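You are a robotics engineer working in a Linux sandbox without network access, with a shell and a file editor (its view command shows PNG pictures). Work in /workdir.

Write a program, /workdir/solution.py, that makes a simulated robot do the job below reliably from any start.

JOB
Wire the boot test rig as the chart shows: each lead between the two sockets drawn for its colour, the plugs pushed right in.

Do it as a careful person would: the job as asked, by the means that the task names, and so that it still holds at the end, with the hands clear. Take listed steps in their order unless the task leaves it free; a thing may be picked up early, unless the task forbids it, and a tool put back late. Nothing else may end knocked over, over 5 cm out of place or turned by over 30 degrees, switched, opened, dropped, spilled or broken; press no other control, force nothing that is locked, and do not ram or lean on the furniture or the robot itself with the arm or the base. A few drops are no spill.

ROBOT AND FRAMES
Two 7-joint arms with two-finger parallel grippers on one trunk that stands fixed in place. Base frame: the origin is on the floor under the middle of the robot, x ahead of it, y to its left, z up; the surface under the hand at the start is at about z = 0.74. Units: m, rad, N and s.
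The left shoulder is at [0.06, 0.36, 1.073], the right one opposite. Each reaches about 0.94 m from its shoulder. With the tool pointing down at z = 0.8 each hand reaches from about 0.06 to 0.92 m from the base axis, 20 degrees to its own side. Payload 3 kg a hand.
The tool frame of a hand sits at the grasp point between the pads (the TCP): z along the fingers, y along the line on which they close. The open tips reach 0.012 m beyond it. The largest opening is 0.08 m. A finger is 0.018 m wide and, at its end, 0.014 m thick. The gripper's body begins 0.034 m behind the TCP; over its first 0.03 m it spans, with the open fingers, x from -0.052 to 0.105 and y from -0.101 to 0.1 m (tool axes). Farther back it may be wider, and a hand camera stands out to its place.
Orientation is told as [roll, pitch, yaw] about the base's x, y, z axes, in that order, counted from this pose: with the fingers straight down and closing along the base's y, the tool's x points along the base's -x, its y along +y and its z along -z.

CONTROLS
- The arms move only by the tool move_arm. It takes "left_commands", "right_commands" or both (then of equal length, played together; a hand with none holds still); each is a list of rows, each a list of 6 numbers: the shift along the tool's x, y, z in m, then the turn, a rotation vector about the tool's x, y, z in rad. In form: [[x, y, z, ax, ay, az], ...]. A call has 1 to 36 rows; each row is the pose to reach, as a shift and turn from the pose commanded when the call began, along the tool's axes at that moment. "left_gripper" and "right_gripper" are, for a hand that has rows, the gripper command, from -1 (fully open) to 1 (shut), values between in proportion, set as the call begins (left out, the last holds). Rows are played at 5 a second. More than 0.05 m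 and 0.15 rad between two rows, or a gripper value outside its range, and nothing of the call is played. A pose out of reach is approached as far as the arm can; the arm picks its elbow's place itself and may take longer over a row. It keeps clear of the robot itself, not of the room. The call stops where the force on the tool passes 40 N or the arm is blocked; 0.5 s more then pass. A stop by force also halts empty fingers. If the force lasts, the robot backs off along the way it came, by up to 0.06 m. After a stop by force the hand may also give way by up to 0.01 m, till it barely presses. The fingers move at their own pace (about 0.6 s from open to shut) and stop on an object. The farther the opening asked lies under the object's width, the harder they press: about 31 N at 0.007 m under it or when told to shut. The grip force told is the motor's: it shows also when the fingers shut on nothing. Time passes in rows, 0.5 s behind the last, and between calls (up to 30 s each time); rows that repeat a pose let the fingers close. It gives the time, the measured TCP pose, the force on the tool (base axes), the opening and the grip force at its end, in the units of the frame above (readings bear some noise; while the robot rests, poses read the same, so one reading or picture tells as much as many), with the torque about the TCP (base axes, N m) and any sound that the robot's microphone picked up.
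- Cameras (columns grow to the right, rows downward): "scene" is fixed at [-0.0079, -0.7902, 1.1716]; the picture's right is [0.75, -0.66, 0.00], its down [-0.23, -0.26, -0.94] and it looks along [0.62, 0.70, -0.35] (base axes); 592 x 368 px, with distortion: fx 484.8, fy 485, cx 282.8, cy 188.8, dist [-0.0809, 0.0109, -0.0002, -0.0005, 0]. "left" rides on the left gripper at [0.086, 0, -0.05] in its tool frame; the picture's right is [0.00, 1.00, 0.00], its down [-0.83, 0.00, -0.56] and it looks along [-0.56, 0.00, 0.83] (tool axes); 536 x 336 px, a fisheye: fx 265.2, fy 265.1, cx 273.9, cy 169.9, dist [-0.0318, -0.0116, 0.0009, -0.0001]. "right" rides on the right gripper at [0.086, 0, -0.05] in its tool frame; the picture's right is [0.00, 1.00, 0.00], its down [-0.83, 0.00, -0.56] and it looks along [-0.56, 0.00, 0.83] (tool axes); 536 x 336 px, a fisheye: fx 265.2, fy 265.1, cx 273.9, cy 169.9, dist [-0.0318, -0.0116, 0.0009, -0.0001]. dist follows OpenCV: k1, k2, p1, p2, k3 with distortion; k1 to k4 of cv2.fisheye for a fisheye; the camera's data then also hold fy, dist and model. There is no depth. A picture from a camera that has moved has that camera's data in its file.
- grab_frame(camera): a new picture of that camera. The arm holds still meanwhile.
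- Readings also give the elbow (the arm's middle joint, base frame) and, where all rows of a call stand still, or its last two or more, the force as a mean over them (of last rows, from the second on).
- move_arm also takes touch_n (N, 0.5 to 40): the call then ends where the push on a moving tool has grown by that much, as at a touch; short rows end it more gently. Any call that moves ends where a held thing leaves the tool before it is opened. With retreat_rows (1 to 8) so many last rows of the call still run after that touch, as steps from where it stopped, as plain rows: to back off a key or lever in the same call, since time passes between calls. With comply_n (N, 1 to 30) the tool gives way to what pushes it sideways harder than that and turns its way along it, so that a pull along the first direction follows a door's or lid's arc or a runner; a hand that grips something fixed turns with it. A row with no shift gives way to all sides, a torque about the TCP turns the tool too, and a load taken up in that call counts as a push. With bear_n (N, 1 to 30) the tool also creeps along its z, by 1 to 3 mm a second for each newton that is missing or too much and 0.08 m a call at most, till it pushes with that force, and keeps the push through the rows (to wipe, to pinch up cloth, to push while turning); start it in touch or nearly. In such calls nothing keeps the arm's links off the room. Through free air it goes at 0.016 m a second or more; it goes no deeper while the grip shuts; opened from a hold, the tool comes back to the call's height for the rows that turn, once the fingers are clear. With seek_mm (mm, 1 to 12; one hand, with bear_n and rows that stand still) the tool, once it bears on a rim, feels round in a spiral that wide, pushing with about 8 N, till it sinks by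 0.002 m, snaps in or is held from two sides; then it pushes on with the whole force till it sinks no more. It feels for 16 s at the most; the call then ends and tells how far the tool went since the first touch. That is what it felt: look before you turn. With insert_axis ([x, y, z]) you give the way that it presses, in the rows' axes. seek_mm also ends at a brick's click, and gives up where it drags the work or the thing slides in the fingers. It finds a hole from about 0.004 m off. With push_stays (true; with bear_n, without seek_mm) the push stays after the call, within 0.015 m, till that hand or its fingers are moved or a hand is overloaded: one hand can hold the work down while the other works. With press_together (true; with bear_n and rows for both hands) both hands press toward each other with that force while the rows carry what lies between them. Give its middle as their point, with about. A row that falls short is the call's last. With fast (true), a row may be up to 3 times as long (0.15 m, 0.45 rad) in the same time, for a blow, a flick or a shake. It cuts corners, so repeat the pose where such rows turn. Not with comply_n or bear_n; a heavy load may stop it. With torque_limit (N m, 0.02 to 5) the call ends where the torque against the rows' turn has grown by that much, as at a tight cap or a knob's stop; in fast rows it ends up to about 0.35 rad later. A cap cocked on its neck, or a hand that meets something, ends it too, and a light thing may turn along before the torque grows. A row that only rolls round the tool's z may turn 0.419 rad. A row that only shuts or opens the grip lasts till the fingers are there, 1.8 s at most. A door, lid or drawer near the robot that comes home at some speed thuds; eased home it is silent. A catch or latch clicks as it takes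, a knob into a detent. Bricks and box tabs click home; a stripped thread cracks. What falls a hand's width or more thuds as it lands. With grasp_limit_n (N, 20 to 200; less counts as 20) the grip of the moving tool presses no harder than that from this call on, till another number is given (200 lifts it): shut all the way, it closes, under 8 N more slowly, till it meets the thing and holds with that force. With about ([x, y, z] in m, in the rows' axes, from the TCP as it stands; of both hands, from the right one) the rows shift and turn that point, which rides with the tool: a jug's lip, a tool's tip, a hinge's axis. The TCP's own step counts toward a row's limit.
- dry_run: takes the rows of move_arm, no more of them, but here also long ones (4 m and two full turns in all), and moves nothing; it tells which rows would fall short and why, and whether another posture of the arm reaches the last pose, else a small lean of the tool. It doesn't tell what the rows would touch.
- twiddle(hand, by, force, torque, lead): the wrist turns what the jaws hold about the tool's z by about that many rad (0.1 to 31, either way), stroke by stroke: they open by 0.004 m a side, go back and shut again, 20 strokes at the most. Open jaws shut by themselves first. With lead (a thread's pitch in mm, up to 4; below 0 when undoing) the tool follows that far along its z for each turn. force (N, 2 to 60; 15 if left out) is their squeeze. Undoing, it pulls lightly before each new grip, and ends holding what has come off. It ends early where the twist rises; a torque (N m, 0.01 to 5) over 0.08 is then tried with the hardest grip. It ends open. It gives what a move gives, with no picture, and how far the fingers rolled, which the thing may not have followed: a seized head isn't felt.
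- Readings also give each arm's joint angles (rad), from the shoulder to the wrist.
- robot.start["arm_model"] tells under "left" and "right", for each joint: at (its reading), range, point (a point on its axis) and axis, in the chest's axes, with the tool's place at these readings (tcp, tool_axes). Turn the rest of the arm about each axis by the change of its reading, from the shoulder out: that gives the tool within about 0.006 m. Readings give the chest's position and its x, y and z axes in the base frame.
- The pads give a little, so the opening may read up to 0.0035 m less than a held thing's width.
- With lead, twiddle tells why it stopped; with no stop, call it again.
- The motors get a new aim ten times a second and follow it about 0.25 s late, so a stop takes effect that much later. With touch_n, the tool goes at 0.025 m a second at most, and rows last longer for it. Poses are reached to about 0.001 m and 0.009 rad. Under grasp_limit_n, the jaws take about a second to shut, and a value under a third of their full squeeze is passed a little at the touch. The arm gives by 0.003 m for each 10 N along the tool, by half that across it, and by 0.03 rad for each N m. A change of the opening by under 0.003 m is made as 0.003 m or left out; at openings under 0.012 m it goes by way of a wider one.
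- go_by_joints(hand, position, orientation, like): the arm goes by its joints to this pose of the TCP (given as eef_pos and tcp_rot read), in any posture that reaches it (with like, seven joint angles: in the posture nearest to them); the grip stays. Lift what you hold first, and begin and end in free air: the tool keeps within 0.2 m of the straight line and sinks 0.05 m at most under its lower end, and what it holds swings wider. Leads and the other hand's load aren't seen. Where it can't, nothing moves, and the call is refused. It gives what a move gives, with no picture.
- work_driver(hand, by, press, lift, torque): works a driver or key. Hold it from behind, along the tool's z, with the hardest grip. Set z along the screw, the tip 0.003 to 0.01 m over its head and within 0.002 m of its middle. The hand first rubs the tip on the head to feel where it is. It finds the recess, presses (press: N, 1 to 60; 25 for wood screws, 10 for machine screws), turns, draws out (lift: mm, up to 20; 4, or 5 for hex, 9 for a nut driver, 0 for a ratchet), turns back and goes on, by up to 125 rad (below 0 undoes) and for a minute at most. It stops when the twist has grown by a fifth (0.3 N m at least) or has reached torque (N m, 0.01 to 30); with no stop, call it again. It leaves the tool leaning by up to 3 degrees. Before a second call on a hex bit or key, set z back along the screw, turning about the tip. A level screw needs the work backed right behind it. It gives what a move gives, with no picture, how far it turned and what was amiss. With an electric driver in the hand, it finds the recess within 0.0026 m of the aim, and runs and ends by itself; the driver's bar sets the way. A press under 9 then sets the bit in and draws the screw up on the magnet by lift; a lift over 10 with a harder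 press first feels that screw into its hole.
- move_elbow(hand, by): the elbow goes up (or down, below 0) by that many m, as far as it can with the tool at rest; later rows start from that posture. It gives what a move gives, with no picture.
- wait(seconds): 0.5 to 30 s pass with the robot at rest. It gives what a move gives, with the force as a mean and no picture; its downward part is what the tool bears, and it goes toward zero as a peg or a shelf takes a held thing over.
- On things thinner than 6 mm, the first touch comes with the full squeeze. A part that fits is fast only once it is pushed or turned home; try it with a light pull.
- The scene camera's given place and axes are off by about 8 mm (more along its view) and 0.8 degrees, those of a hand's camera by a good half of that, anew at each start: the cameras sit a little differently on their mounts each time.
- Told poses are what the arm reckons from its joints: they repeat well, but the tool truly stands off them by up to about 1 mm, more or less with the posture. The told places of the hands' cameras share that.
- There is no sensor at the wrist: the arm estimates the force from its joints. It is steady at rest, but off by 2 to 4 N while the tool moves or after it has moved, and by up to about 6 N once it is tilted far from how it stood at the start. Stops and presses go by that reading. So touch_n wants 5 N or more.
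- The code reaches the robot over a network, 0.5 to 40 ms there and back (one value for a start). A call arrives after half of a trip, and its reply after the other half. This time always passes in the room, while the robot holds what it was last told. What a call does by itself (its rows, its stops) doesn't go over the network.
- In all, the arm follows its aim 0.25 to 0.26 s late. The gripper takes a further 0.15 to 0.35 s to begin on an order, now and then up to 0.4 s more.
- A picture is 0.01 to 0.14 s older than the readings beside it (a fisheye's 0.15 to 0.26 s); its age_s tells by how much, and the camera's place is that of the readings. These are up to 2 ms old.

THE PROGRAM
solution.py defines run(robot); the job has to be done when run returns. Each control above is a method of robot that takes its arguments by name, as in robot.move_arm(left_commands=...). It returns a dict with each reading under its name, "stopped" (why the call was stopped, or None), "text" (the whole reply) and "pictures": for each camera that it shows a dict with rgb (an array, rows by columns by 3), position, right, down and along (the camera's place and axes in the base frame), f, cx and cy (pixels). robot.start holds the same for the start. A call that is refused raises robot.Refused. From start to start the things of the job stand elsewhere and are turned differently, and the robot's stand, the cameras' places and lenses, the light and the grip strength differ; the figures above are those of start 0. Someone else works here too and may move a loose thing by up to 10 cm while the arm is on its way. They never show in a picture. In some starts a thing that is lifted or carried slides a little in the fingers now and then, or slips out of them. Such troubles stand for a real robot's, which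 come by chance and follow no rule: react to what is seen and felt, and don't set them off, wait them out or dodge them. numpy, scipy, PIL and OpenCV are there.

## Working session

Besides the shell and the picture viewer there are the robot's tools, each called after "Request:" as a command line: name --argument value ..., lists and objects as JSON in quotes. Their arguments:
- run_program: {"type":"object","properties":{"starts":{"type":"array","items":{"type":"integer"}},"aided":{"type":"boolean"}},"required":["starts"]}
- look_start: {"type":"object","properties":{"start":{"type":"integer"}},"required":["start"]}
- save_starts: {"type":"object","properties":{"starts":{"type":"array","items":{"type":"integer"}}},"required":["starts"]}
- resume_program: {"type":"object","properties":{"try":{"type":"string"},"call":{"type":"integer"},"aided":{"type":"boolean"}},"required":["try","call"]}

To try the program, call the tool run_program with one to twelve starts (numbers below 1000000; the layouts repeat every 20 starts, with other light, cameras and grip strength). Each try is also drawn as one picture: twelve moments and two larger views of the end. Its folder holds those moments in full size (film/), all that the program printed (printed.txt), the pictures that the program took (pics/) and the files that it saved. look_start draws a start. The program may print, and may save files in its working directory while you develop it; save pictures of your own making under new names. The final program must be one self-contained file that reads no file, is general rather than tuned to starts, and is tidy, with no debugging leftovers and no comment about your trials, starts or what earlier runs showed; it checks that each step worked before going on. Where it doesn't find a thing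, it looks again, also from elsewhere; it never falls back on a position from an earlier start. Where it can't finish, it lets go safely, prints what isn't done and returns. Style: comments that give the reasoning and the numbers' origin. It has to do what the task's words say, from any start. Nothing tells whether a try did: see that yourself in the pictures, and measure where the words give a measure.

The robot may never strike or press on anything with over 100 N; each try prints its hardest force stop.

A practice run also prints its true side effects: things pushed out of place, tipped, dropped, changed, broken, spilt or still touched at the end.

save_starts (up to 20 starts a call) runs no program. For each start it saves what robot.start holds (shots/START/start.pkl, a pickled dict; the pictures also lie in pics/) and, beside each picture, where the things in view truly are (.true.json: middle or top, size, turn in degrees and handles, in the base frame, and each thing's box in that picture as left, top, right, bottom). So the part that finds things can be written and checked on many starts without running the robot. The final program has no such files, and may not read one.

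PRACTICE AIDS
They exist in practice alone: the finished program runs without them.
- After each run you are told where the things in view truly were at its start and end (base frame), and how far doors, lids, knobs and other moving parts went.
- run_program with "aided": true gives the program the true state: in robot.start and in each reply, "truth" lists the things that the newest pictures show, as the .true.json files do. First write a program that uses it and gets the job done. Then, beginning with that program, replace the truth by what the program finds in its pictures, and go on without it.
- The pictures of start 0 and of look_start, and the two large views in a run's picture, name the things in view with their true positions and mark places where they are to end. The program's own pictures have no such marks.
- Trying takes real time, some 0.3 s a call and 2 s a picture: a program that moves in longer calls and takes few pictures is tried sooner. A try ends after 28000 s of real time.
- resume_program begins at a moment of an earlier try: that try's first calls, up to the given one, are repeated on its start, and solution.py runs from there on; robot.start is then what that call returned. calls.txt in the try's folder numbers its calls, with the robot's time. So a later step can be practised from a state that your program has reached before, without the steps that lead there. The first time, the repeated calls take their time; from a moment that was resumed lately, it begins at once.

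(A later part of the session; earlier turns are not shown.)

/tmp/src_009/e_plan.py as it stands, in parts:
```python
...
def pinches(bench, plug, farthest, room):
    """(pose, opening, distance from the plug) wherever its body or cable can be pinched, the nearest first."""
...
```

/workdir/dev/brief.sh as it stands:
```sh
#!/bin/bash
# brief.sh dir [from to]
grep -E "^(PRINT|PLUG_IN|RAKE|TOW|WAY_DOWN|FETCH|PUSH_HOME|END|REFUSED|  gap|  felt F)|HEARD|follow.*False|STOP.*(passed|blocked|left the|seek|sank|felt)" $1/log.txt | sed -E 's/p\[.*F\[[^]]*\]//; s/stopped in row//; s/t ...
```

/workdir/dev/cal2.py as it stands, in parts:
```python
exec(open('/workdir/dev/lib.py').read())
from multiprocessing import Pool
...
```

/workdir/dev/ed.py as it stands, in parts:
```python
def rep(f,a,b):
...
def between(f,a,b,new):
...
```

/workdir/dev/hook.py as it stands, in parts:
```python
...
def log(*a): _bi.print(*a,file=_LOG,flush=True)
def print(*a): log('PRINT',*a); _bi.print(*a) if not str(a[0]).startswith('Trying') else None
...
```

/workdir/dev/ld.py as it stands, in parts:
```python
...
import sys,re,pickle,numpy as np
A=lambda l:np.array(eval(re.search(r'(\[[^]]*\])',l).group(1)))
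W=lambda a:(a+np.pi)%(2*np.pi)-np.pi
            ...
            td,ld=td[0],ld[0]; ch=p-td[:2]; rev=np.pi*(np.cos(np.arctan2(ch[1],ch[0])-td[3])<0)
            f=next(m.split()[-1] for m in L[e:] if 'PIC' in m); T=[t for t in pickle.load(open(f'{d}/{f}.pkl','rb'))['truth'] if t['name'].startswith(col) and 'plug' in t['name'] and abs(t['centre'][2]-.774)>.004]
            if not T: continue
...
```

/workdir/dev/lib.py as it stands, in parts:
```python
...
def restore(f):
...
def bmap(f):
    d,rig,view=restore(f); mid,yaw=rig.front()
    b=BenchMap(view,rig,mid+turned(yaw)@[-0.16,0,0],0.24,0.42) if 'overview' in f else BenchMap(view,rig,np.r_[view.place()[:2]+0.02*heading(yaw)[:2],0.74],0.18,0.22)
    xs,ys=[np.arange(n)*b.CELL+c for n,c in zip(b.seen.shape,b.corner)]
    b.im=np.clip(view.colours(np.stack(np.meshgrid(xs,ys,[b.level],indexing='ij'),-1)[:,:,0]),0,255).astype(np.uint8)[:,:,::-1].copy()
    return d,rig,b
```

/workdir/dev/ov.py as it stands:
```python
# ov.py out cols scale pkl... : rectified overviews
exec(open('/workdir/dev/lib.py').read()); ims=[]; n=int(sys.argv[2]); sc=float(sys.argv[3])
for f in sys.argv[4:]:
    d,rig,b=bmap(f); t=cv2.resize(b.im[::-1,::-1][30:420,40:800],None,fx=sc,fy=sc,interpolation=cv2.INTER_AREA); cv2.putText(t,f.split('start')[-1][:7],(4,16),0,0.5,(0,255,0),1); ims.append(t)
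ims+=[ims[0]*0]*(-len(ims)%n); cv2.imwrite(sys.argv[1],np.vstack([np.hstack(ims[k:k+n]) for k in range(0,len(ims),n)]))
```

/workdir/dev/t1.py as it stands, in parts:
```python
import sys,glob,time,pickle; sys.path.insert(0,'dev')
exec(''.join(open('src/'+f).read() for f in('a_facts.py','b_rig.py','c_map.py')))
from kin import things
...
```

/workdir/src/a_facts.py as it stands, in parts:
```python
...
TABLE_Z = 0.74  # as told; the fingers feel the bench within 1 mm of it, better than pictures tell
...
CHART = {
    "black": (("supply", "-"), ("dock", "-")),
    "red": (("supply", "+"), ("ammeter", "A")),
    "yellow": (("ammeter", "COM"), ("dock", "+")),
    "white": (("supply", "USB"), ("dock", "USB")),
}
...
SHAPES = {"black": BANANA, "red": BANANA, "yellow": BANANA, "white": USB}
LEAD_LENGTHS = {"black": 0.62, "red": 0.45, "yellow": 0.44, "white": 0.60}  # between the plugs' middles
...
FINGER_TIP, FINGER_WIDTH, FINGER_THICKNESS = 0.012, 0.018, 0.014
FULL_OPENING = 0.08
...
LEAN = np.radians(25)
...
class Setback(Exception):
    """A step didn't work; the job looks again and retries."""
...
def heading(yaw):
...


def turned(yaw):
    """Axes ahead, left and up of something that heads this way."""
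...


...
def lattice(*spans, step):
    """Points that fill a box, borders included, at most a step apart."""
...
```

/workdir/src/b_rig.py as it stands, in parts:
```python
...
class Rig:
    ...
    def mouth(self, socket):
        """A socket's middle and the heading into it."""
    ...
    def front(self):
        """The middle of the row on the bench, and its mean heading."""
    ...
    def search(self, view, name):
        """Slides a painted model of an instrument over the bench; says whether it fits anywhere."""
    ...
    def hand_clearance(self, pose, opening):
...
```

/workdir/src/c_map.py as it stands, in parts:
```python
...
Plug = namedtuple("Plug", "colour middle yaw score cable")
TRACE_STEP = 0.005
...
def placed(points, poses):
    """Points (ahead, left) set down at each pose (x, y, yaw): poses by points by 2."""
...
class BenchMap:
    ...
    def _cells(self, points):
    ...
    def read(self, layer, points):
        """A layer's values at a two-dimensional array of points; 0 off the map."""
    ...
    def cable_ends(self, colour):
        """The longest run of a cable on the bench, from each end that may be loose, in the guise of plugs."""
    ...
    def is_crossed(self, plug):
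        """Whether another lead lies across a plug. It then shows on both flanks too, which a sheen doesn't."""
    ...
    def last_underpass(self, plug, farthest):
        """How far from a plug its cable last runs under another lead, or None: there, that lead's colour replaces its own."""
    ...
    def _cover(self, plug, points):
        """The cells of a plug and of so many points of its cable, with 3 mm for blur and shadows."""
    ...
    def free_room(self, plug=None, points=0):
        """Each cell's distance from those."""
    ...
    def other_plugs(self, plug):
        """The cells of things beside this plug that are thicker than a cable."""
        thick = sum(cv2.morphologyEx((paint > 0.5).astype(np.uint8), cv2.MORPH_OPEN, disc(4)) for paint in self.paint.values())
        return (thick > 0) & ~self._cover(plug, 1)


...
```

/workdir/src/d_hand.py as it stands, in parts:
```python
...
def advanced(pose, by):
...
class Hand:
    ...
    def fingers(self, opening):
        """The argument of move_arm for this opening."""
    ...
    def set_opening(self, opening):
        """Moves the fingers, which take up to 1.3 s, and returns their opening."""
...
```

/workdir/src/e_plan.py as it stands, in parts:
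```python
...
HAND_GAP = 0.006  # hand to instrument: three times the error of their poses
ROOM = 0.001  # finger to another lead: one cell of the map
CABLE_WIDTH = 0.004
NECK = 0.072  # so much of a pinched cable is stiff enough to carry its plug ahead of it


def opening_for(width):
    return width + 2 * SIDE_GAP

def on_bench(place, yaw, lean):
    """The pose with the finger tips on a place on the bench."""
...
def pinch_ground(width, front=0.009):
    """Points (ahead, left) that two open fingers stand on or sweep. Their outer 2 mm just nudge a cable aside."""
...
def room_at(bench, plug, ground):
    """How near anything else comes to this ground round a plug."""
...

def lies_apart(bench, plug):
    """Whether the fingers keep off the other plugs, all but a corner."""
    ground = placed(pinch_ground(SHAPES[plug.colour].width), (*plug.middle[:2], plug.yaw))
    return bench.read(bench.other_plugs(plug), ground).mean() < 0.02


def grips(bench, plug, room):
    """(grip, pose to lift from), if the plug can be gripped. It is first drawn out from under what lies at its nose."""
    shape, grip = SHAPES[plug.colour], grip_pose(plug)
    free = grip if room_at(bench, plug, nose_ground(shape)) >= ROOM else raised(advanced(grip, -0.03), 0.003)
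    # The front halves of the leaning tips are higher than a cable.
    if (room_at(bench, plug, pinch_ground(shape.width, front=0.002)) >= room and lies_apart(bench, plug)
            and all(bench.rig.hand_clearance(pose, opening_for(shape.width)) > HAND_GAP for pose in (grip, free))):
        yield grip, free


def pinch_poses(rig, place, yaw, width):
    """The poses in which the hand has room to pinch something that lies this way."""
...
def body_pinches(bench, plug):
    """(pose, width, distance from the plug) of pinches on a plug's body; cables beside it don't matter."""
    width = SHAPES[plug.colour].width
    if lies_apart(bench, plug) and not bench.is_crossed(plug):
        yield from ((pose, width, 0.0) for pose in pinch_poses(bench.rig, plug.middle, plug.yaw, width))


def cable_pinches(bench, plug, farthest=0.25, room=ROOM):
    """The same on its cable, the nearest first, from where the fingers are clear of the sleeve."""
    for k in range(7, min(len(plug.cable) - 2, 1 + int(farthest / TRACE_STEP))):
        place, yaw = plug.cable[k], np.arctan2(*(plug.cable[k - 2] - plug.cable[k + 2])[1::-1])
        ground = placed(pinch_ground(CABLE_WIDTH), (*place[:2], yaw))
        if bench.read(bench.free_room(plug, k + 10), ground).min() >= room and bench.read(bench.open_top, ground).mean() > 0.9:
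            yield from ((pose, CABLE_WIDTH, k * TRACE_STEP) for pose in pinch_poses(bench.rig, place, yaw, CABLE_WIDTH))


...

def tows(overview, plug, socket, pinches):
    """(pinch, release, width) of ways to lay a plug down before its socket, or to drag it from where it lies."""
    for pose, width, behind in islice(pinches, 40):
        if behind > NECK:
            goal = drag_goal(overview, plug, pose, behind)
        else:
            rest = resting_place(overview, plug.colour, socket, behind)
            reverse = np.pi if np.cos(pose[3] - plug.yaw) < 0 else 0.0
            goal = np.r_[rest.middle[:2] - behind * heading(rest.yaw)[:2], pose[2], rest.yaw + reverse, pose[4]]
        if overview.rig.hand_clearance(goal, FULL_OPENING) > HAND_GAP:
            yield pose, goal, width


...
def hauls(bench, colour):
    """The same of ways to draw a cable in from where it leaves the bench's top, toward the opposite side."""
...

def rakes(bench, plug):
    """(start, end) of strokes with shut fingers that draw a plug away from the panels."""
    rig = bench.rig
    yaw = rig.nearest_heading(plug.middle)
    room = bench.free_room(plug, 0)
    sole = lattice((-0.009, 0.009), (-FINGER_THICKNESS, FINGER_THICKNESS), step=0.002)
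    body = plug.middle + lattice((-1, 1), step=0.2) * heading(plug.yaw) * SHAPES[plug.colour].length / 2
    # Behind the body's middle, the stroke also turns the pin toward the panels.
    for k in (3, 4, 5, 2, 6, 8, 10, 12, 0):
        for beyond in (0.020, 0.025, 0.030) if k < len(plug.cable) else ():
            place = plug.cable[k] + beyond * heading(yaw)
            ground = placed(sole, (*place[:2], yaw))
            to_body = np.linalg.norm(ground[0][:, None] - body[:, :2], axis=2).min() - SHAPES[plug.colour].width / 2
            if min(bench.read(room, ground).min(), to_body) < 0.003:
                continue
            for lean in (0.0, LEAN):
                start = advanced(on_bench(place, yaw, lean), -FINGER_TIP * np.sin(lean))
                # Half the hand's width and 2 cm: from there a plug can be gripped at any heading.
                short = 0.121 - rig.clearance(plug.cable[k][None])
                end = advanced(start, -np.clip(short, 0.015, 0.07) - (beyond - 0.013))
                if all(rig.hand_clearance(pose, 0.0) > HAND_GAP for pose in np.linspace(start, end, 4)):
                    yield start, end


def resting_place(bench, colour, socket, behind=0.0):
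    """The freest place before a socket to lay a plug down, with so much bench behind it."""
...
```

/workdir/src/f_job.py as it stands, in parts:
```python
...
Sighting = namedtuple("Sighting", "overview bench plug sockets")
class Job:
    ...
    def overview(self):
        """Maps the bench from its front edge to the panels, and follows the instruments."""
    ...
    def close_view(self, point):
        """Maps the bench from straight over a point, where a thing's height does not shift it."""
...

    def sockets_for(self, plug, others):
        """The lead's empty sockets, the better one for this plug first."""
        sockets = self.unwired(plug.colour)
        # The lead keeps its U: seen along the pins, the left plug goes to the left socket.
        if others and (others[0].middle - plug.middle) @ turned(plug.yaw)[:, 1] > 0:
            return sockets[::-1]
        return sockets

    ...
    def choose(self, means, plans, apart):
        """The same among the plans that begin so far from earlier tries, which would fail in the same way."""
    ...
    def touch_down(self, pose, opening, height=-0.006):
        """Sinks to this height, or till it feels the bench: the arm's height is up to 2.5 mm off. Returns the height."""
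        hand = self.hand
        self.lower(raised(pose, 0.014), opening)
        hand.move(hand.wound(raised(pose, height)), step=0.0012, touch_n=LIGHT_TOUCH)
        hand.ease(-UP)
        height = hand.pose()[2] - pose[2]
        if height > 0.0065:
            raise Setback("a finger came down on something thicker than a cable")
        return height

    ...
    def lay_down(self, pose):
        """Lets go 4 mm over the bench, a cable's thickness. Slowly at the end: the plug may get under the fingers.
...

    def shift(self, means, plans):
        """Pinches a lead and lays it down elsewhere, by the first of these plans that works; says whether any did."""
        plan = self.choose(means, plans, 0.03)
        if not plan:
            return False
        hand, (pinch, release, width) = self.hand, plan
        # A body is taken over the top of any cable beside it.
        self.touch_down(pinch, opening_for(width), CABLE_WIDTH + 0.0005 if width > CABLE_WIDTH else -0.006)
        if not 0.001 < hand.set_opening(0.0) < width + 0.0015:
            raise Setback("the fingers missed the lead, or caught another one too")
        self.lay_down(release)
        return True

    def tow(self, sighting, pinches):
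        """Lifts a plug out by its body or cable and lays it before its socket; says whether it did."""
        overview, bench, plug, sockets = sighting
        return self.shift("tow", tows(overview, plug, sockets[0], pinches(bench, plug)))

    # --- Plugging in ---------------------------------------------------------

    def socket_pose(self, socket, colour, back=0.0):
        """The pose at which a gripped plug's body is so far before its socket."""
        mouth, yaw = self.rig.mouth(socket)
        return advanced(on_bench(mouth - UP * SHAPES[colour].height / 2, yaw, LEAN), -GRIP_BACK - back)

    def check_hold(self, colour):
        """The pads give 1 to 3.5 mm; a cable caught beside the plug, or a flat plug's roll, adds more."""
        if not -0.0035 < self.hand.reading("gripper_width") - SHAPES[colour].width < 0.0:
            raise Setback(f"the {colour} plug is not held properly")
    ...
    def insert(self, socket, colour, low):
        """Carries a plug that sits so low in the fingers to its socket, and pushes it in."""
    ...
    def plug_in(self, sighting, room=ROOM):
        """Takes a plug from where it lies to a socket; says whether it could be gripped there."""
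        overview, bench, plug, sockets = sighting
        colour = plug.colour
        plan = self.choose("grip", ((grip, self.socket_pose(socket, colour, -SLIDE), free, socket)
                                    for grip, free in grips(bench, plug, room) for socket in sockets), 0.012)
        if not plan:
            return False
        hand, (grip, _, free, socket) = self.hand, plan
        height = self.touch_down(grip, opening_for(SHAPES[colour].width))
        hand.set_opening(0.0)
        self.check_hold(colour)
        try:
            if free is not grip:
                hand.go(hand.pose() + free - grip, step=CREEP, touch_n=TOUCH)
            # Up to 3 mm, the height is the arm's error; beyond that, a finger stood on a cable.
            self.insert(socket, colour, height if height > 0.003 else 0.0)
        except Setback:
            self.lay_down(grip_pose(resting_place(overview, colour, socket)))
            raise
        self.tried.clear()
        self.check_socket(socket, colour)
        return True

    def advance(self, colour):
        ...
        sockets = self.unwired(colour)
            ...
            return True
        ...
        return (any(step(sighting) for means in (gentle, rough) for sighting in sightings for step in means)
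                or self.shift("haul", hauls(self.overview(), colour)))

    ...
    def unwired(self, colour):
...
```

```bash
cd /workdir && cat > dev/fe.py <<'P'
exec(open('/workdir/dev/lib.py').read()); import re
A=lambda l:np.array(eval(re.search(r'(\[[^]]*\])',l).group(1)))
for d in sys.argv[1:]:
    L=open(d+'/log.txt').read().split('\n'); out=[]
    def where(k,col,step):
        f=next((m.split()[-1] for m in L[k::step] if 'PIC' in m and 'overview' in m),None)
        if not f: return '-'
        dd,rig,v=restore(f'{d}/{f}.pkl'); m,y=rig.front()
        T=[np.round((t['centre']-m)@turned(y)*100).astype(int).tolist() for t in dd['truth'] if t['name'].startswith(col) and 'plug' in t['name'] and abs(t['centre'][2]-.774)>.004]
        return str(T).replace(' ','')[1:-1]
    for i,l in enumerate(L):
        if l.startswith('FETCH ['):
            col=next(m.split()[1] for m in L[i::-1] if m.startswith('ADVANCE'))
            out.append(f'{col[:3]} {where(i,col,-1)}>{where(i,col,1)}')
    if out: print(d[5:],' | '.join(out[:5]))
P
python dev/fe.py runs/028_start* runs/019_start* runs/016_start* runs/009_start*; for s in 1 7; do echo == $s; dev/brief.sh runs/028_start$s 1 30; done
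```

```text
028_start10 bla [-29,33,-10]>[-29,33,-11] | bla [-29,33,-11]>[-30,21,-14] | bla [-30,21,-14]>[-30,21,-9] | bla [-30,21,-9]>[-29,24,-12] | bla [-29,24,-12]>[-29,24,-12]
028_start4 red [-11,-17,1]>[-14,-21,1]
019_start10 bla [-8,2,1],[-1,5,1]>[-8,2,1],[-2,5,1] | bla [-8,2,1],[-2,5,1]>[-8,2,1],[-2,5,1] | bla [-8,2,1],[-2,5,1]>[-8,2,1],[-2,5,1] | whi [-15,1,0]>[-15,1,0] | whi [-15,1,0]>[-15,1,0]
019_start13 whi [-26,-13,1]>[-26,-13,0]
019_start16 yel [-15,-3,2]>[-15,-5,1]
016_start9 whi [-11,-6,27]>[-12,-4,25] | whi [-3,-14,2]>[-2,-14,1]
== 1

PRINT order black red white yellow
RAKE <black [0.583, 0.042] -98 s1.14 n45>  left 
RAKE <black [0.537, 0.05] -110 s1.19 n47>  left 
PLUG_IN <black [0.522, 0.051] -107 s1.11 n47>  left (dock -)
! a finger came down on something thicker than a cable
TOW <black [0.523, 0.051] -108 s1.06 n47> body left 
! a finger came down on something thicker than a cable
TOW <black [0.522, 0.051] -108 s1.05 n47> cable left 
TOW <black [0.579, 0.288] -67 s0.96 n50> neck} left 
PLUG_IN <black [0.453, 0.029] 174 s0.68 n19>  left (supply -) back
! the black plug is not held properly
TOW <black [0.548, 0.033] 12 s0.84 n25> neck} left 
  #149 366.6 l n10 {'touch_n': 6.0}  T[-0.05, 0.0, 0.06] w0.0029  STOP 7 (left): LIMIT 40 N 
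PLUG_IN <black [0.549, 0.088] 8 s0.90 n25>  left (supply -) +snap@452.1
PLUG_IN <black [0.566, 0.044] 2 s0.99 n48>  left (dock -) +snap@521.8
RAKE <red [0.533, -0.149] 95 s1.17 n50>  right 
PLUG_IN <red [0.517, -0.147] 96 s1.17 n50>  right (supply +) back +snap@634.8
PLUG_IN <red [0.606, -0.119] -31 s0.97 n28>  right (ammeter A) +snap@701.9
PLUG_IN <white [0.44, -0.096] 116 s1.13 n46>  right (supply USB) +snap@782.0
PLUG_IN <white [0.549, -0.085] 18 s1.05 n29>  right (dock USB) back +snap@846.2
PLUG_IN <yellow [0.469, 0.092] -104 s1.18 n50>  left (dock +) +snap@949.9
TOW <yellow [0.55, 0.081] 13 s1.02 n14> body left 
! a finger came down on something thicker than a cable
PLUG_IN <yellow [0.547, 0.087] 18 s0.93 n13> 0.0 left (ammeter COM) back +snap@1045.4
PRINT All eight plugs are home.
END sim 1087.6 calls 481 cpu 47
== 7

PRINT order red yellow black white
RAKE <red [0.593, -0.14] 97 s1.15 n50>  right 
PLUG_IN <red [0.562, -0.14] 105 s1.15 n50>  right (supply +) +snap@122.3
PLUG_IN <red [0.655, -0.121] -9 s0.94 n24>  right (ammeter A) +snap@183.7
PLUG_IN <yellow [0.476, 0.051] -120 s1.18 n49>  left (ammeter COM)
  #127 263.4 l n8   T[-0.07, -0.01, -0.09] w0.0108  STOP 2 (left): LIMIT 52 N 
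  gap (ammeter COM) yellow -> 0.0020 true [2.5, 0.3, 0.0]
PUSH_HOME (ammeter COM) yellow 0.0035 +snap@290.4
TOW <yellow [0.527, 0.011] -138 s1.03 n21> body left 
PLUG_IN <yellow [0.594, -0.187] -1 s0.89 n50>  right (dock +) back +snap@465.4
PLUG_IN <black [0.603, 0.027] 31 s1.11 n50>  left (supply -) +snap@541.4
TOW <black [0.558, -0.017] 99 s1.03 n35> body left 
WAY_DOWN 0.7518
RAKE <black [0.557, -0.015] 113 s0.95 n50>  left 
TOW <black [0.536, -0.011] 118 s0.95 n35> cable left 
TOW <black [0.602, -0.159] 12 s0.69 n30> body left 
! a finger came down on something thicker than a cable
TOW <black [0.601, -0.158] 6 s0.70 n50> neck} left 
TOW <black [0.589, -0.108] -43 s0.92 n50> neck} left 
PLUG_IN <black [0.558, -0.267] -21 s1.12 n50>  right (dock -) +snap@930.1
PLUG_IN <white [0.482, -0.142] 81 s1.14 n45>  right (supply USB) +snap@1000.9
PLUG_IN <white [0.565, -0.13] -9 s1.14 n25>  right (dock USB) back +snap@1076.7
PRINT All eight plugs are home.
END sim 1121.4 calls 504 cpu 49
```

```bash
cd /workdir && S(){ grep -E -B$3 -A$4 "^  #$2 " runs/028_start$1/log.txt | cut -c1-170 | sed -E 's/ T\[[^]]*\]//; s/touch_n//'; echo; }; awk '/^PLUG_IN <black \[0.522/{f=1} f{print; if(++n>5)exit}' runs/028_start1/log.txt | cut -c1-170; S 1 149 4 1; S 7 127 8 1; python dev/seq.py v/a.png '^(TOW|PLUG_IN) <black' 15 runs/028_start1 runs/028_start7
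```

```text
PLUG_IN <black [0.522, 0.051] -107 s1.11 n47 err -0.2 -0.3 z6.3 2d t90> ((dock -) (supply -))  left (dock -)
TOUCH_DOWN [0.524, 0.057, 0.754, -1.867, 0.436] 0.0210
  #60 108.4 l n19 {'left_gripper': 0.48} p[0.524, 0.057, 0.8749] r[0.0, -0.44, -1.87] F[0.2, -0.5, 0.8] T[0.05, -0.12, -0.1] w0.0207  
  #61 113.3 l n22 {'touch_n': 10.0} p[0.5237, 0.0572, 0.7683] r[-0.0, -0.44, -1.86] F[0.7, -0.1, 1.2] T[0.0, 0.04, 0.08] w0.0207  
  #62 115.7 l n17 {'touch_n': 6.0} p[0.525, 0.0569, 0.7615] r[-0.0, -0.44, -1.86] F[0.4, -0.6, 2.0] T[-0.04, 0.07, 0.06] w0.0207  STOP 9 (left): touch
PRINT Trying again: a finger came down on something thicker than a cable
LAY_DOWN [0.504, 0.091, 0.752, -0.011, 0.0]
  #146 358.9 l n36 {'': 8.0} p[0.5007, 0.0771, 0.8742] r[-0.0, 0.0, -0.0] F[0.1, 0.3, -0.9] w0.0029  
  #147 360.1 l n3 {'': 8.0} p[0.5039, 0.0919, 0.874] r[-0.0, -0.0, -0.01] F[0.9, -0.3, -1.5] w0.0029  
  #148 364.8 l n21 {'': 8.0} p[0.5033, 0.0909, 0.7696] r[-0.0, -0.0, -0.01] F[0.0, 1.5, 0.9] w0.0029  
  #149 366.6 l n10 {'': 6.0} p[0.504, 0.0909, 0.7636] r[-0.0, -0.0, -0.01] F[0.8, 1.4, 0.2] w0.0029  STOP 7 (left): the force on the tool passe
  #150 368.8 l n4 {'left_gripper': -1.0} p[0.504, 0.0907, 0.7638] r[-0.0, -0.0, -0.01] F[0.2, 1.0, 0.8] w0.0796  

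  #121 256.0 l n4  p[0.6761, -0.1188, 0.7831] r[0.0, -0.44, -0.03] F[0.4, -0.1, 0.0] w0.0108  
  #122 258.8 l n23 {'': 6.0} p[0.6842, -0.1188, 0.7826] r[0.0, -0.44, -0.03] F[1.0, 0.8, -0.5] w0.0108  STOP 11 (left): touch
  felt True [ 4.4  0.1 -0.1]
PRESS (ammeter COM) yellow 0.0223
  #123 259.7 l n2  p[0.6852, -0.1188, 0.7827] r[0.0, -0.44, -0.03] F[-3.7, 2.7, 0.9] w0.0108  
  #124 260.6 l n2  p[0.6878, -0.1189, 0.7827] r[0.0, -0.44, -0.03] F[-3.7, 2.0, 0.8] w0.0108  
  #125 261.5 l n2  p[0.6901, -0.1189, 0.7829] r[0.0, -0.44, -0.03] F[-6.6, 2.4, -0.9] w0.0108  
  #126 262.5 l n2  p[0.6913, -0.119, 0.7827] r[0.0, -0.44, -0.03] F[-10.3, 2.8, 1.0] w0.0108  
  #127 263.4 l n8  p[0.6918, -0.1208, 0.7836] r[0.06, -0.43, -0.06] F[-0.4, -1.3, 1.9] w0.0108  STOP 2 (left): the force on the tool passed its lim
  press -> True 
```

View /workdir/v/a.png

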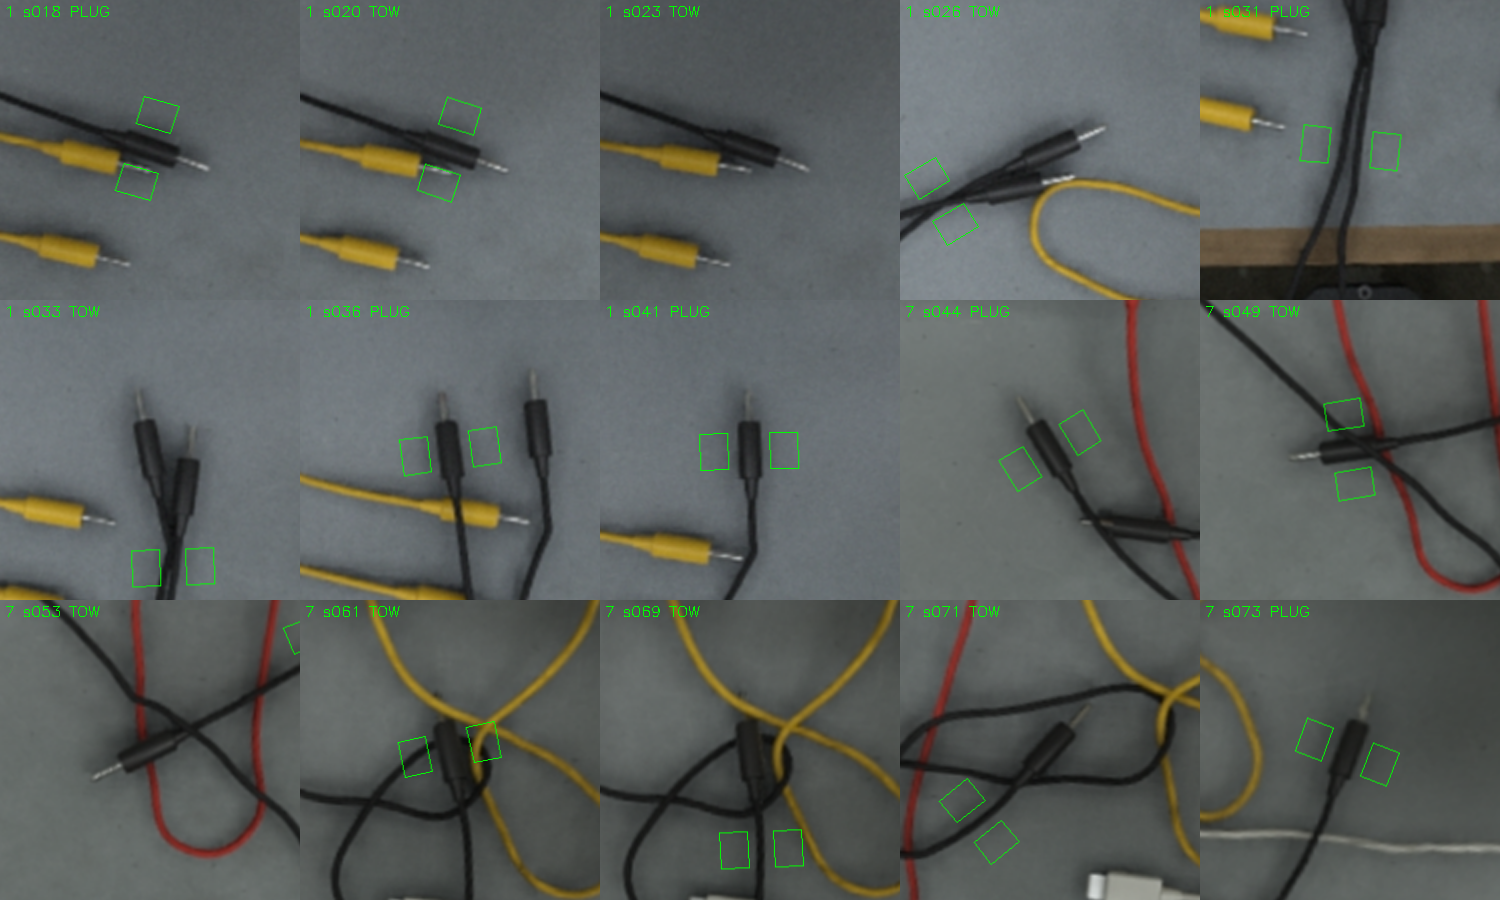

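```bash
cd /workdir && for s in 4 6 13; do grep -E -B3 " n8  p.*limit" runs/028_start$s/log.txt | cut -c1-200 | sed -E 's/touch_n//; s/the force on the tool passed its limit at//; s/\(the r.*//'; echo; done; grep -h -E " n8  p.*limit" runs/028_start7/log.txt | sed 's/.*STOP//'; grep -c -E " n8  p" runs/028_start*/log.txt | tr '\n' ' '
```

```text
  #104 228.3 l n8  p[0.5334, -0.1914, 0.7829] r[-0.0, -0.43, -0.33] F[-6.9, 1.6, -1.4] T[0.14, 0.11, 0.1] w0.0107  
  #105 229.2 l n2  p[0.5339, -0.1918, 0.7829] r[0.0, -0.43, -0.33] F[-13.0, 4.7, -0.2] T[0.15, 0.1, 0.14] w0.0107  
  #106 231.4 l n8  p[0.5376, -0.1932, 0.7826] r[-0.0, -0.44, -0.32] F[-9.1, 0.4, -2.0] T[0.24, 0.08, 0.15] w0.0107  
  #107 232.9 l n8  p[0.5399, -0.193, 0.7823] r[0.05, -0.42, -0.35] F[-3.6, 2.6, 0.0] T[0.28, -0.11, 0.23] w0.0107  STOP 5 (left):  40 N 

  #204 444.2 l n2  p[0.5969, -0.0725, 0.7794] r[0.01, -0.55, 0.06] F[-11.2, -0.5, -2.2] T[-0.32, -0.17, -0.26] w0.0112  
  #205 446.4 l n8  p[0.5985, -0.072, 0.7795] r[0.0, -0.55, 0.06] F[-7.8, -0.2, -2.9] T[-0.3, -0.01, -0.25] w0.0112  
  #206 447.3 l n2  p[0.5997, -0.0722, 0.7794] r[0.0, -0.55, 0.06] F[-11.9, 0.5, -0.6] T[-0.3, -0.08, -0.26] w0.0112  
  #207 448.1 l n8  p[0.6003, -0.0724, 0.7787] r[0.02, -0.55, 0.05] F[-0.4, -0.1, -0.6] T[-0.2, -0.37, -0.37] w0.0112  STOP 2 (left):  40 N 

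  #427 942.5 l n8  p[0.6562, -0.1507, 0.7834] r[0.0, -0.43, -0.18] F[-15.4, 0.9, 0.1] T[-0.08, 0.12, 0.18] w0.0106  
  #428 PIC s095_left_press
  follow  ammeter -> True 0.73 dz 0.1 err -0.3 -1.0 0.9d
  #429 943.9 l n8  p[0.6566, -0.151, 0.7835] r[0.11, -0.43, -0.22] F[-4.0, 2.4, -0.3] T[0.06, -0.02, 0.33] w0.0106  STOP 3 (left):  40 N 

 2 (left): the force on the tool passed its limit at 52 N (the readings are from after the stop)
runs/028_start0/log.txt:21 runs/028_start1/log.txt:18 runs/028_start10/log.txt:25 runs/028_start13/log.txt:54 runs/028_start17/log.txt:42 runs/028_start19/log.txt:27 runs/028_start2/log.txt:15 runs/028_start3/log.txt:38 runs/028_start4/log.txt:53 runs/028_start6/log.txt:38 runs/028_start7/log.txt:26 runs/028_start9/log.txt:27 
```

```bash
cd /workdir && ls runs/028_start9 | grep -E "s0(4[3-9]|5[0-9]|6[0-9]|7[0-2])" | sed 's/.pkl//; s/right/r/; s/left/l/' | tr '\n' ' '; python dev/ov.py v/a.png 4 0.45 $(ls runs/028_start9/s*overview.pkl | tail -n +7 | head -12)
```

```text
s043_r_gap s044_r_overview s045_r_close_view s046_r_overview s047_r_close_view s048_r_insert s049_r_insert s050_r_gap s051_l_overview s052_l_close_view s053_l_overview s054_l_close_view s055_l_close_view s056_l_overview s057_l_close_view s058_l_close_view s059_l_overview s060_l_close_view s061_l_close_view s062_l_overview s063_l_close_view s064_l_insert s065_l_insert s066_l_gap s067_l_overview s068_l_close_view s069_l_overview s070_l_close_view s071_l_insert s072_l_insert 
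```

View /workdir/v/a.png

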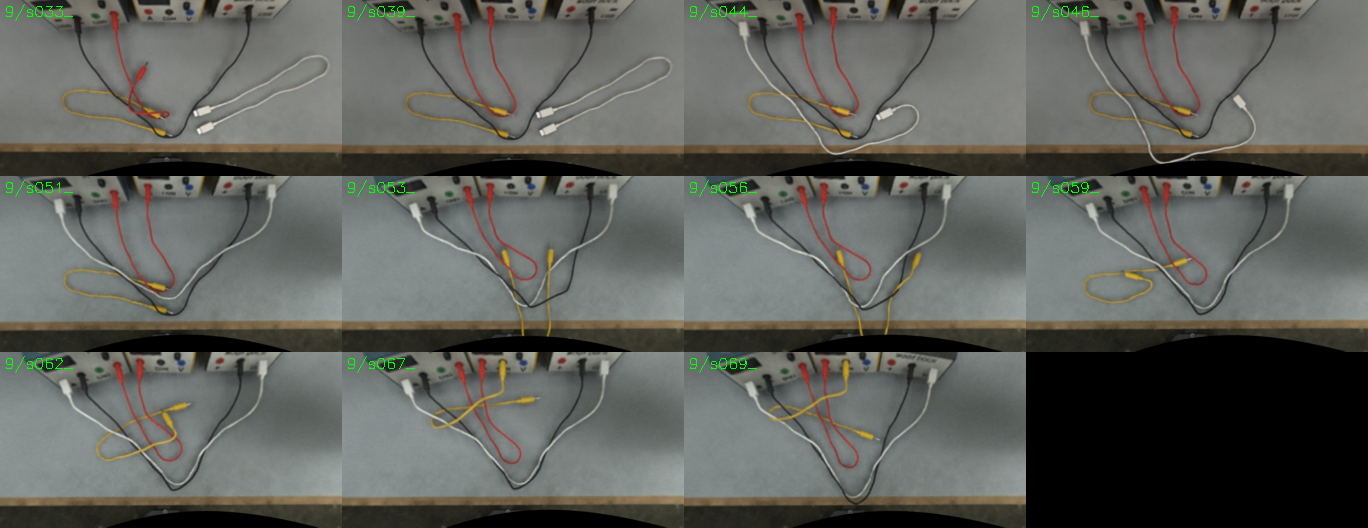

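```bash
cd /workdir && awk '/^RAKE <yellow/{f=1} f{print; if(++n>12)exit}' runs/028_start9/log.txt | sed -E 's/ T\[[^]]*\]//; s/touch_n//' | cut -c1-140 ; awk '/^PLUG_IN <yellow \[0.438/{f=1} f{print; if(++n>16)exit}' runs/028_start9/log.txt | sed -E 's/ T\[[^]]*\]//; s/touch_n//'| cut -c1-140;  python dev/seq.py v/a.png '^(RAKE|TOW|PLUG_IN) <yellow' 10 runs/028_start9
```

```text
RAKE <yellow [0.625, -0.089] -82 s1.16 n44 err 2.0 1.3 z5.6 0d t90> ((dock +))  left 
TOUCH_DOWN [0.643, -0.075, 0.755, -0.032, 0.436] 0.0000
  #389 939.3 l n9 {'left_gripper': 1.0} p[0.6433, -0.0747, 0.8756] r[-0.0, -0.44, -0.03] F[0.0, -0.4, 1.3] w0.0  
  #390 944.2 l n22 {'': 10.0} p[0.6426, -0.0748, 0.7692] r[-0.0, -0.44, -0.03] F[-0.1, 0.1, 0.9] w0.0  
  #391 948.0 l n17 {'': 6.0} p[0.6421, -0.0748, 0.7542] r[-0.0, -0.44, -0.03] F[1.0, -0.2, 0.9] w0.0  STOP 16 (left): touch
  #392 952.2 l n18 {'': 10.0} p[0.5603, -0.0715, 0.7549] r[0.0, -0.44, -0.03] F[0.2, -0.1, 1.7] w0.0  
  #393 952.9 l n1  p[0.5643, -0.0722, 0.7584] r[0.0, -0.44, -0.03] F[-0.4, 0.2, 0.7] w0.0  
  #394 954.7 l n6  p[0.5652, -0.0713, 0.8757] r[-0.01, -0.44, -0.03] F[1.1, -0.8, -0.3] w0.0  
ADVANCE yellow
OVERVIEW
  #395 957.0 l n9 {'left_gripper': -1.0} p[0.529, -0.0568, 1.0265] r[0.0, 0.18, 0.08] F[-0.4, -1.2, 0.1] w0.0798  
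  #396 PIC s069_left_overview
  follow  supply -> True 0.74 dz -1.2 err 1.6 -1.1 -0.1d
PLUG_IN <yellow [0.438, -0.017] -107 s1.04 n47 err 0.9 0.7 z5.6 0d t90> ((dock +) (ammeter COM))  left (dock +) back
TOUCH_DOWN [0.439, -0.011, 0.755, -1.861, 0.436] 0.0210
  #284 653.0 l n20 {'left_gripper': 0.48} p[0.4396, -0.0101, 0.876] r[-0.0, -0.43, -1.86] F[-0.9, 0.4, 2.4] w0.021  
  #285 658.0 l n22 {'': 10.0} p[0.4391, -0.0111, 0.7685] r[-0.0, -0.43, -1.86] F[-1.5, 0.7, 3.6] w0.021  
  #286 661.5 l n17 {'': 6.0} p[0.4397, -0.0108, 0.7543] r[0.0, -0.44, -1.86] F[-0.9, 1.1, 1.9] w0.021  STOP 15 (left): touch
  #287 663.3 l n4 {'left_gripper': 1.0} p[0.4397, -0.0108, 0.7543] r[0.0, -0.44, -1.86] F[-0.9, 0.7, 2.0] w0.0107  
  #288 665.2 l n7 {'': 10.0} p[0.4483, 0.0173, 0.7573] r[0.0, -0.44, -1.86] F[0.0, 0.0, 0.5] w0.0107  
INSERT (dock +) yellow 0.0000
  #289 672.9 l n36 {'': 8.0} p[0.4854, -0.0273, 0.8758] r[-0.0, -0.44, -1.37] F[0.7, 2.7, 0.5] w0.0107  
  #290 678.0 l n36 {'': 8.0} p[0.5513, -0.1007, 0.873] r[-0.0, -0.43, -0.53] F[-0.4, 3.8, -0.9] w0.0107  STOP 23 (left): touch
LAY_DOWN [0.515, -0.188, 0.755, 0.004, 0.436]
  #291 680.7 l n20 {'': 8.0} p[0.5397, -0.131, 0.8729] r[0.01, -0.43, -0.29] F[1.8, 5.2, -1.6] w0.0107  STOP 11 (left): touch
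WAY_DOWN 0.7551
  #292 681.5 l n1 {'': 8.0} p[0.5399, -0.1309, 0.8748] r[-0.01, -0.43, -0.27] F[2.0, 5.9, -3.3] w0.0107  
  #293 686.3 l n21 {'': 8.0} p[0.5383, -0.1328, 0.7742] r[-0.0, -0.43, -0.29] F[-0.7, 0.0, 2.6] w0.0107  
  #294 689.0 l n11 {'': 6.0} p[0.5395, -0.1318, 0.7595] r[0.0, -0.43, -0.29] F[0.1, 0.1, 2.3] w0.0107  
  #295 691.0 l n4 {'left_gripper': -1.0} p[0.5395, -0.1317, 0.7595] r[0.0, -0.43, -0.29] F[0.3, 0.2, 2.0] w0.0795  
```

View /workdir/v/a.png

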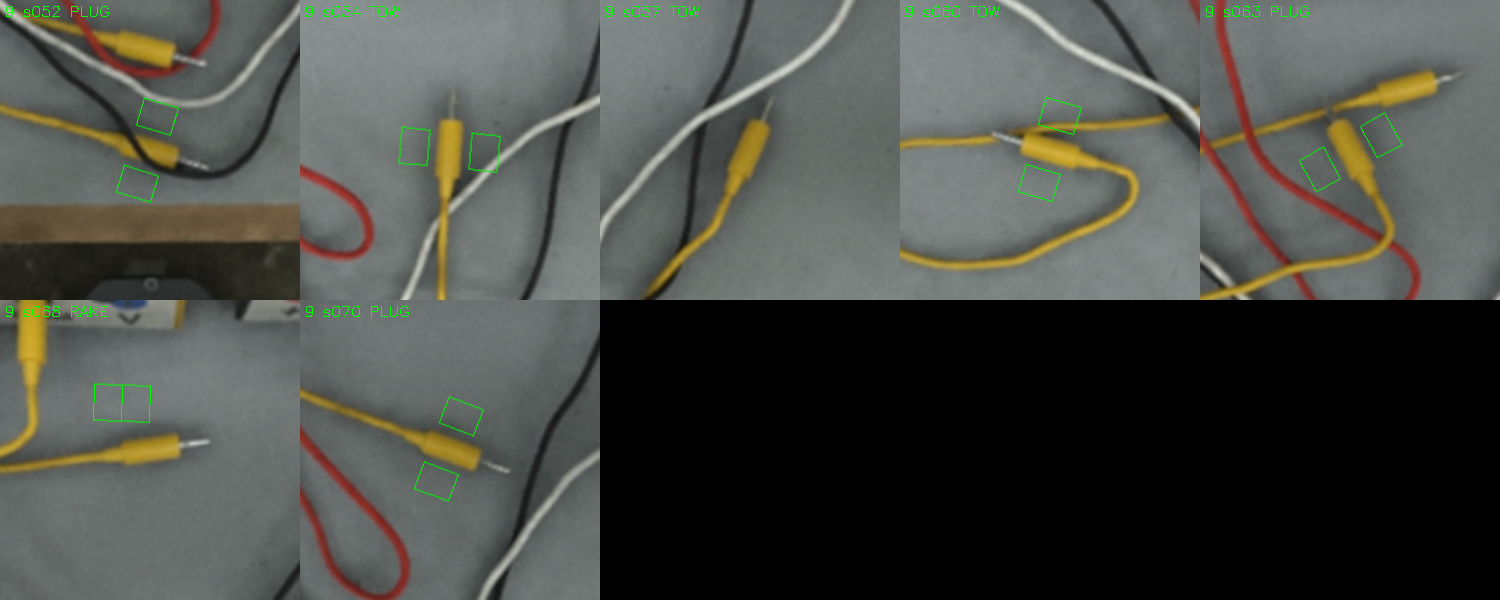

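```bash
cd /workdir && python - <<'P'
exec(open('dev/ed.py').read())
rep('c_map.py','return (thick > 0) & ~self._cover(plug, 1)','return (thick > 0) & self.open_top & ~self._cover(plug, 1)')
rep('e_plan.py','''    if (room_at(bench, plug, pinch_ground(shape.width, front=0.002)) >= room and lies_apart(bench, plug)
''','''    if (room_at(bench, plug, pinch_ground(shape.width, front=0.002)) >= room and lies_open(bench, plug)
''')
between('e_plan.py','def lies_apart(','def grips(','''def lies_open(bench, plug):
    """Whether no cable lies across a plug, and the fingers keep off the other plugs, all but a corner."""
    ground = placed(pinch_ground(SHAPES[plug.colour].width), (*plug.middle[:2], plug.yaw))
    return not bench.is_crossed(plug) and bench.read(bench.other_plugs(plug), ground).mean() < 0.02


''')
rep('e_plan.py','    if lies_apart(bench, plug) and not bench.is_crossed(plug):','    if lies_open(bench, plug):')
rep('e_plan.py','''def cable_pinches(bench, plug, farthest=0.25, room=ROOM):
    """The same on its cable, the nearest first, from where the fingers are clear of the sleeve."""
''','''def cable_heading(plug, behind):
    """The way in which the cable runs toward its plug, so far behind it."""
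    k = max(2, round(behind / TRACE_STEP))
    return np.arctan2(*(plug.cable[k - 2] - plug.cable[k + 2])[1::-1])


def cable_pinches(bench, plug, farthest=0.25, room=ROOM):
    """Pinches on a plug's cable, the nearest first, from where the fingers are clear of the sleeve."""
''')
rep('e_plan.py','place, yaw = plug.cable[k], np.arctan2(*(plug.cable[k - 2] - plug.cable[k + 2])[1::-1])','place, yaw = plug.cable[k], cable_heading(plug, k * TRACE_STEP)')
between('e_plan.py','def tows(','def rakes(','''def blind_pinches(bench, end):
    """The same near where a cable goes out of sight. Its plug, hidden or hanging, is taken to be 12 cm farther on."""
    return ((pose, width, behind + 0.12) for pose, width, behind in cable_pinches(bench, end, 0.15))


def tows(overview, plug, socket, pinches):
    """(pinch, release, width) of ways to lay a plug down before its socket, or to drag it from where it lies.

    A lifted cable straightens, so its plug comes down in line with the fingers.
    """
    for pose, width, behind in islice(pinches, 40):
        rest = trailing_place(overview, plug, pose, behind) if behind > NECK else resting_place(overview, plug.colour, socket, behind)
        turn = rest.yaw - cable_heading(plug, np.linalg.norm(plug.cable[:, :2] - pose[:2], axis=1).argmin() * TRACE_STEP)
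        goal = np.r_[rest.middle[:2] - behind * heading(rest.yaw)[:2], pose[2], pose[3] + turn, pose[4]]
        if overview.rig.hand_clearance(goal, FULL_OPENING) > HAND_GAP:
            yield pose, goal, width


''')
P
sed -n '/^def pinch_poses/,/^def tows/p' src/e_plan.py | head -5
```

```text
def pinch_poses(rig, place, yaw, width):
    """The poses in which the hand has room to pinch something that lies this way."""
    for turn, lean in ((0.0, 0.0), (np.pi, 0.0), (0.0, LEAN), (np.pi, LEAN)):
        pose = advanced(on_bench(place, yaw + turn, lean), -FINGER_TIP * np.sin(lean))
        if rig.hand_clearance(pose, opening_for(width)) > HAND_GAP:
```

```bash
cd /workdir && python - <<'P'
exec(open('dev/ed.py').read())
rep('e_plan.py','''NECK = 0.072  # so much of a pinched cable is stiff enough to carry its plug ahead of it
''','''NECK = 0.072  # so much of a pinched cable is stiff enough to carry its plug ahead of it

# way: in which the lead runs toward its pin there; behind: how far that is from the plug's middle.
Pinch = namedtuple("Pinch", "pose way width behind")
''')
between('e_plan.py','def pinch_poses(','def rakes(','''def pinches_at(rig, place, way, width, behind):
    """The pinches for which the hand has room at a place on a lead."""
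    for turn, lean in ((0.0, 0.0), (np.pi, 0.0), (0.0, LEAN), (np.pi, LEAN)):
        pose = advanced(on_bench(place, way + turn, lean), -FINGER_TIP * np.sin(lean))
        if rig.hand_clearance(pose, opening_for(width)) > HAND_GAP:
            yield Pinch(pose, way, width, behind)


def body_pinches(bench, plug):
    """Pinches on a plug's body; cables beside it don't matter."""
    if lies_open(bench, plug):
        yield from pinches_at(bench.rig, plug.middle, plug.yaw, SHAPES[plug.colour].width, 0.0)


def cable_pinches(bench, plug, farthest=0.25, room=ROOM):
    """Pinches on its cable, the nearest first, from where the fingers are clear of the sleeve."""
    for k in range(7, min(len(plug.cable) - 2, 1 + int(farthest / TRACE_STEP))):
        place, way = plug.cable[k], np.arctan2(*(plug.cable[k - 2] - plug.cable[k + 2])[1::-1])
        ground = placed(pinch_ground(CABLE_WIDTH), (*place[:2], way))
        if bench.read(bench.free_room(plug, k + 10), ground).min() >= room and bench.read(bench.open_top, ground).mean() > 0.9:
            yield from pinches_at(bench.rig, place, way, CABLE_WIDTH, k * TRACE_STEP)


def underpass_pinches(bench, plug):
    """Pinches beyond where the cable runs under other leads. Lifted from this side, it would wind round them."""
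    underpass = bench.last_underpass(plug, 0.12)
    if underpass:
        yield from (pinch for pinch in cable_pinches(bench, plug, 0.2) if pinch.behind > underpass)


def blind_pinches(bench, end):
    """Pinches near where a cable goes out of sight. Its plug, hidden or hanging, is taken to be 12 cm farther on."""
    return (pinch._replace(behind=pinch.behind + 0.12) for pinch in cable_pinches(bench, end, 0.15))


def tows(overview, plug, socket, pinches):
    """(pinch, release, width) of ways to lay a plug down before its socket, or to drag it from where it lies.

    A lifted cable straightens, so its plug comes down in line with the fingers.
    """
    for pose, way, width, behind in islice(pinches, 40):
        rest = trailing_place(overview, plug, pose, behind) if behind > NECK else resting_place(overview, plug.colour, socket, behind)
        release = np.r_[rest.middle[:2] - behind * heading(rest.yaw)[:2], pose[2], pose[3] + rest.yaw - way, pose[4]]
        if overview.rig.hand_clearance(release, FULL_OPENING) > HAND_GAP:
            yield pose, release, width


def trailing_place(bench, plug, pinch, behind):
    """The freest place, past a pinch that is so far behind a plug, to which the plug can trail after the fingers."""
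    away = np.arctan2(*(pinch[:2] - plug.middle[:2])[::-1])
    far, turn = np.array([(far, turn) for far in np.linspace(0.0, 0.14, 8) for turn in np.linspace(-1.6, 1.6, 17)]).T
    ways = np.c_[np.cos(away + turn), np.sin(away + turn)]
    lands, releases = (pinch[:2] + ways * (far + trail)[:, None] for trail in (0.0, behind))
    ground = placed(lattice((-0.03, 0.03), (-0.02, 0.02), step=0.005), np.c_[lands, away + turn])
    room = bench.read(bench.free_room(plug, len(plug.cable)) * bench.bench, ground).min(1)
    # The hand has room from 11 cm before the panels on. The bench ends at 28 cm, and the plug may land 5 cm off.
    middle, yaw = bench.rig.front()
    outs = (middle[:2] - np.array([lands, releases])) @ heading(yaw)[:2]
    trespass = abs(outs - np.clip(outs, 0.11, [[0.22], [0.26]])).max(0)
    for socket in bench.rig.filled.intersection(CHART[plug.colour]):  # 6 cm of slack stay toward a wired end
        span = np.linalg.norm(releases - bench.rig.mouth(socket)[0][:2], axis=1)
        trespass += np.maximum(span + behind + 0.06 - LEAD_LENGTHS[plug.colour], 0.0)
    best = (np.minimum(room, 0.02) - 0.006 * abs(turn) - 0.03 * far - trespass).argmax()
    return Plug(plug.colour, np.r_[lands[best], TABLE_Z], away + turn[best] + np.pi, 0.0, None)


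''')
between('f_job.py','    def shift(self, means, plans):','    # --- Plugging in','''    def tow(self, sighting, pinches):
        """Pinches a plug or its cable and lays it down elsewhere; says whether it did."""
        overview, bench, plug, sockets = sighting
        plan = self.choose("tow", tows(overview, plug, sockets[0], pinches(bench, plug)), 0.03)
        if not plan:
            return False
        pinch, release, width = plan
        # A body is taken over the top of any cable beside it.
        self.touch_down(pinch, opening_for(width), CABLE_WIDTH + 0.0005 if width > CABLE_WIDTH else -0.006)
        if not 0.001 < self.hand.set_opening(0.0) < width + 0.0015:
            raise Setback("the fingers missed the lead, or caught another one too")
        self.lay_down(release)
        return True

''')
rep('f_job.py','''                or self.shift("haul", hauls(self.overview(), colour)))''','''                or any(self.tow(sighting, blind_pinches) for sighting in self.sight_cable_ends(colour)))''')
rep('f_job.py','''    def sockets_for(self''','''    def sight_cable_ends(self, colour):
        """Looks closely at the places where a cable goes out of sight toward a loose plug."""
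        overview = self.overview()
        for rough in overview.cable_ends(colour):
            bench = self.close_view(rough.cable[10])
            near = [end for end in bench.cable_ends(colour) if np.linalg.norm(end.middle - rough.middle) < 0.05]
            yield Sighting(overview, *((bench, near[0]) if near else (overview, rough)), self.unwired(colour))

    def sockets_for(self''')
rep('f_job.py','''till it feels the bench: the arm's height is up to 2.5 mm off. Returns''','''till it feels the bench or a cable on it. Returns''')
rep('f_job.py','''            # Up to 3 mm, the height is the arm's error; beyond that, a finger stood on a cable.
            self.insert(socket, colour, height if height > 0.003 else 0.0)''','''            # Up to 2 mm, the height is the arm's error; beyond that, a finger stood on a cable.
            self.insert(socket, colour, height if height > 0.002 else 0.0)''')
P
cat > dev/hl.py <<'P'
exec(open('/workdir/dev/lib.py').read())
ims=[]
for a in sys.argv[2:]:
    f,col=a.split(':'); d,rig,o=bmap(glob.glob(f+'*')[0]); im=o.im.copy(); px=lambda q:tuple(np.rint(o._cells(np.array(q))).astype(int).tolist())
    for e in o.cable_ends(col):
        cv2.circle(im,px(e.middle),8,(255,255,0),1); pl=next(tows(o,e,None,blind_pinches(o,e)),None)
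        if pl: cv2.arrowedLine(im,px(pl[0]),px(pl[1]),(0,255,0),2)
    ims.append(cv2.resize(im[::-1,::-1],None,fx=.45,fy=.45,interpolation=cv2.INTER_AREA))
n=4; ims+=[ims[0]*0]*(-len(ims)%n); cv2.imwrite(sys.argv[1],np.vstack([np.hstack(ims[k:k+n]) for k in range(0,len(ims),n)]))
P
python dev/hl.py v/b.png runs/028_start10/s0{61,75}:black runs/028_start10/s053:black runs/028_start10/s045:black; python dev/tw.py v/a.png 8 runs/028_start{10,9,13,17,19} ; python - <<'P'
import cv2,numpy as np
a,b=cv2.imread('/workdir/v/a.png'),cv2.imread('/workdir/v/b.png'); b=cv2.resize(b,(a.shape[1],b.shape[0]*a.shape[1]//b.shape[1])); cv2.imwrite('/workdir/v/a.png',np.vstack([b,a]))
P
```

```text
13
```

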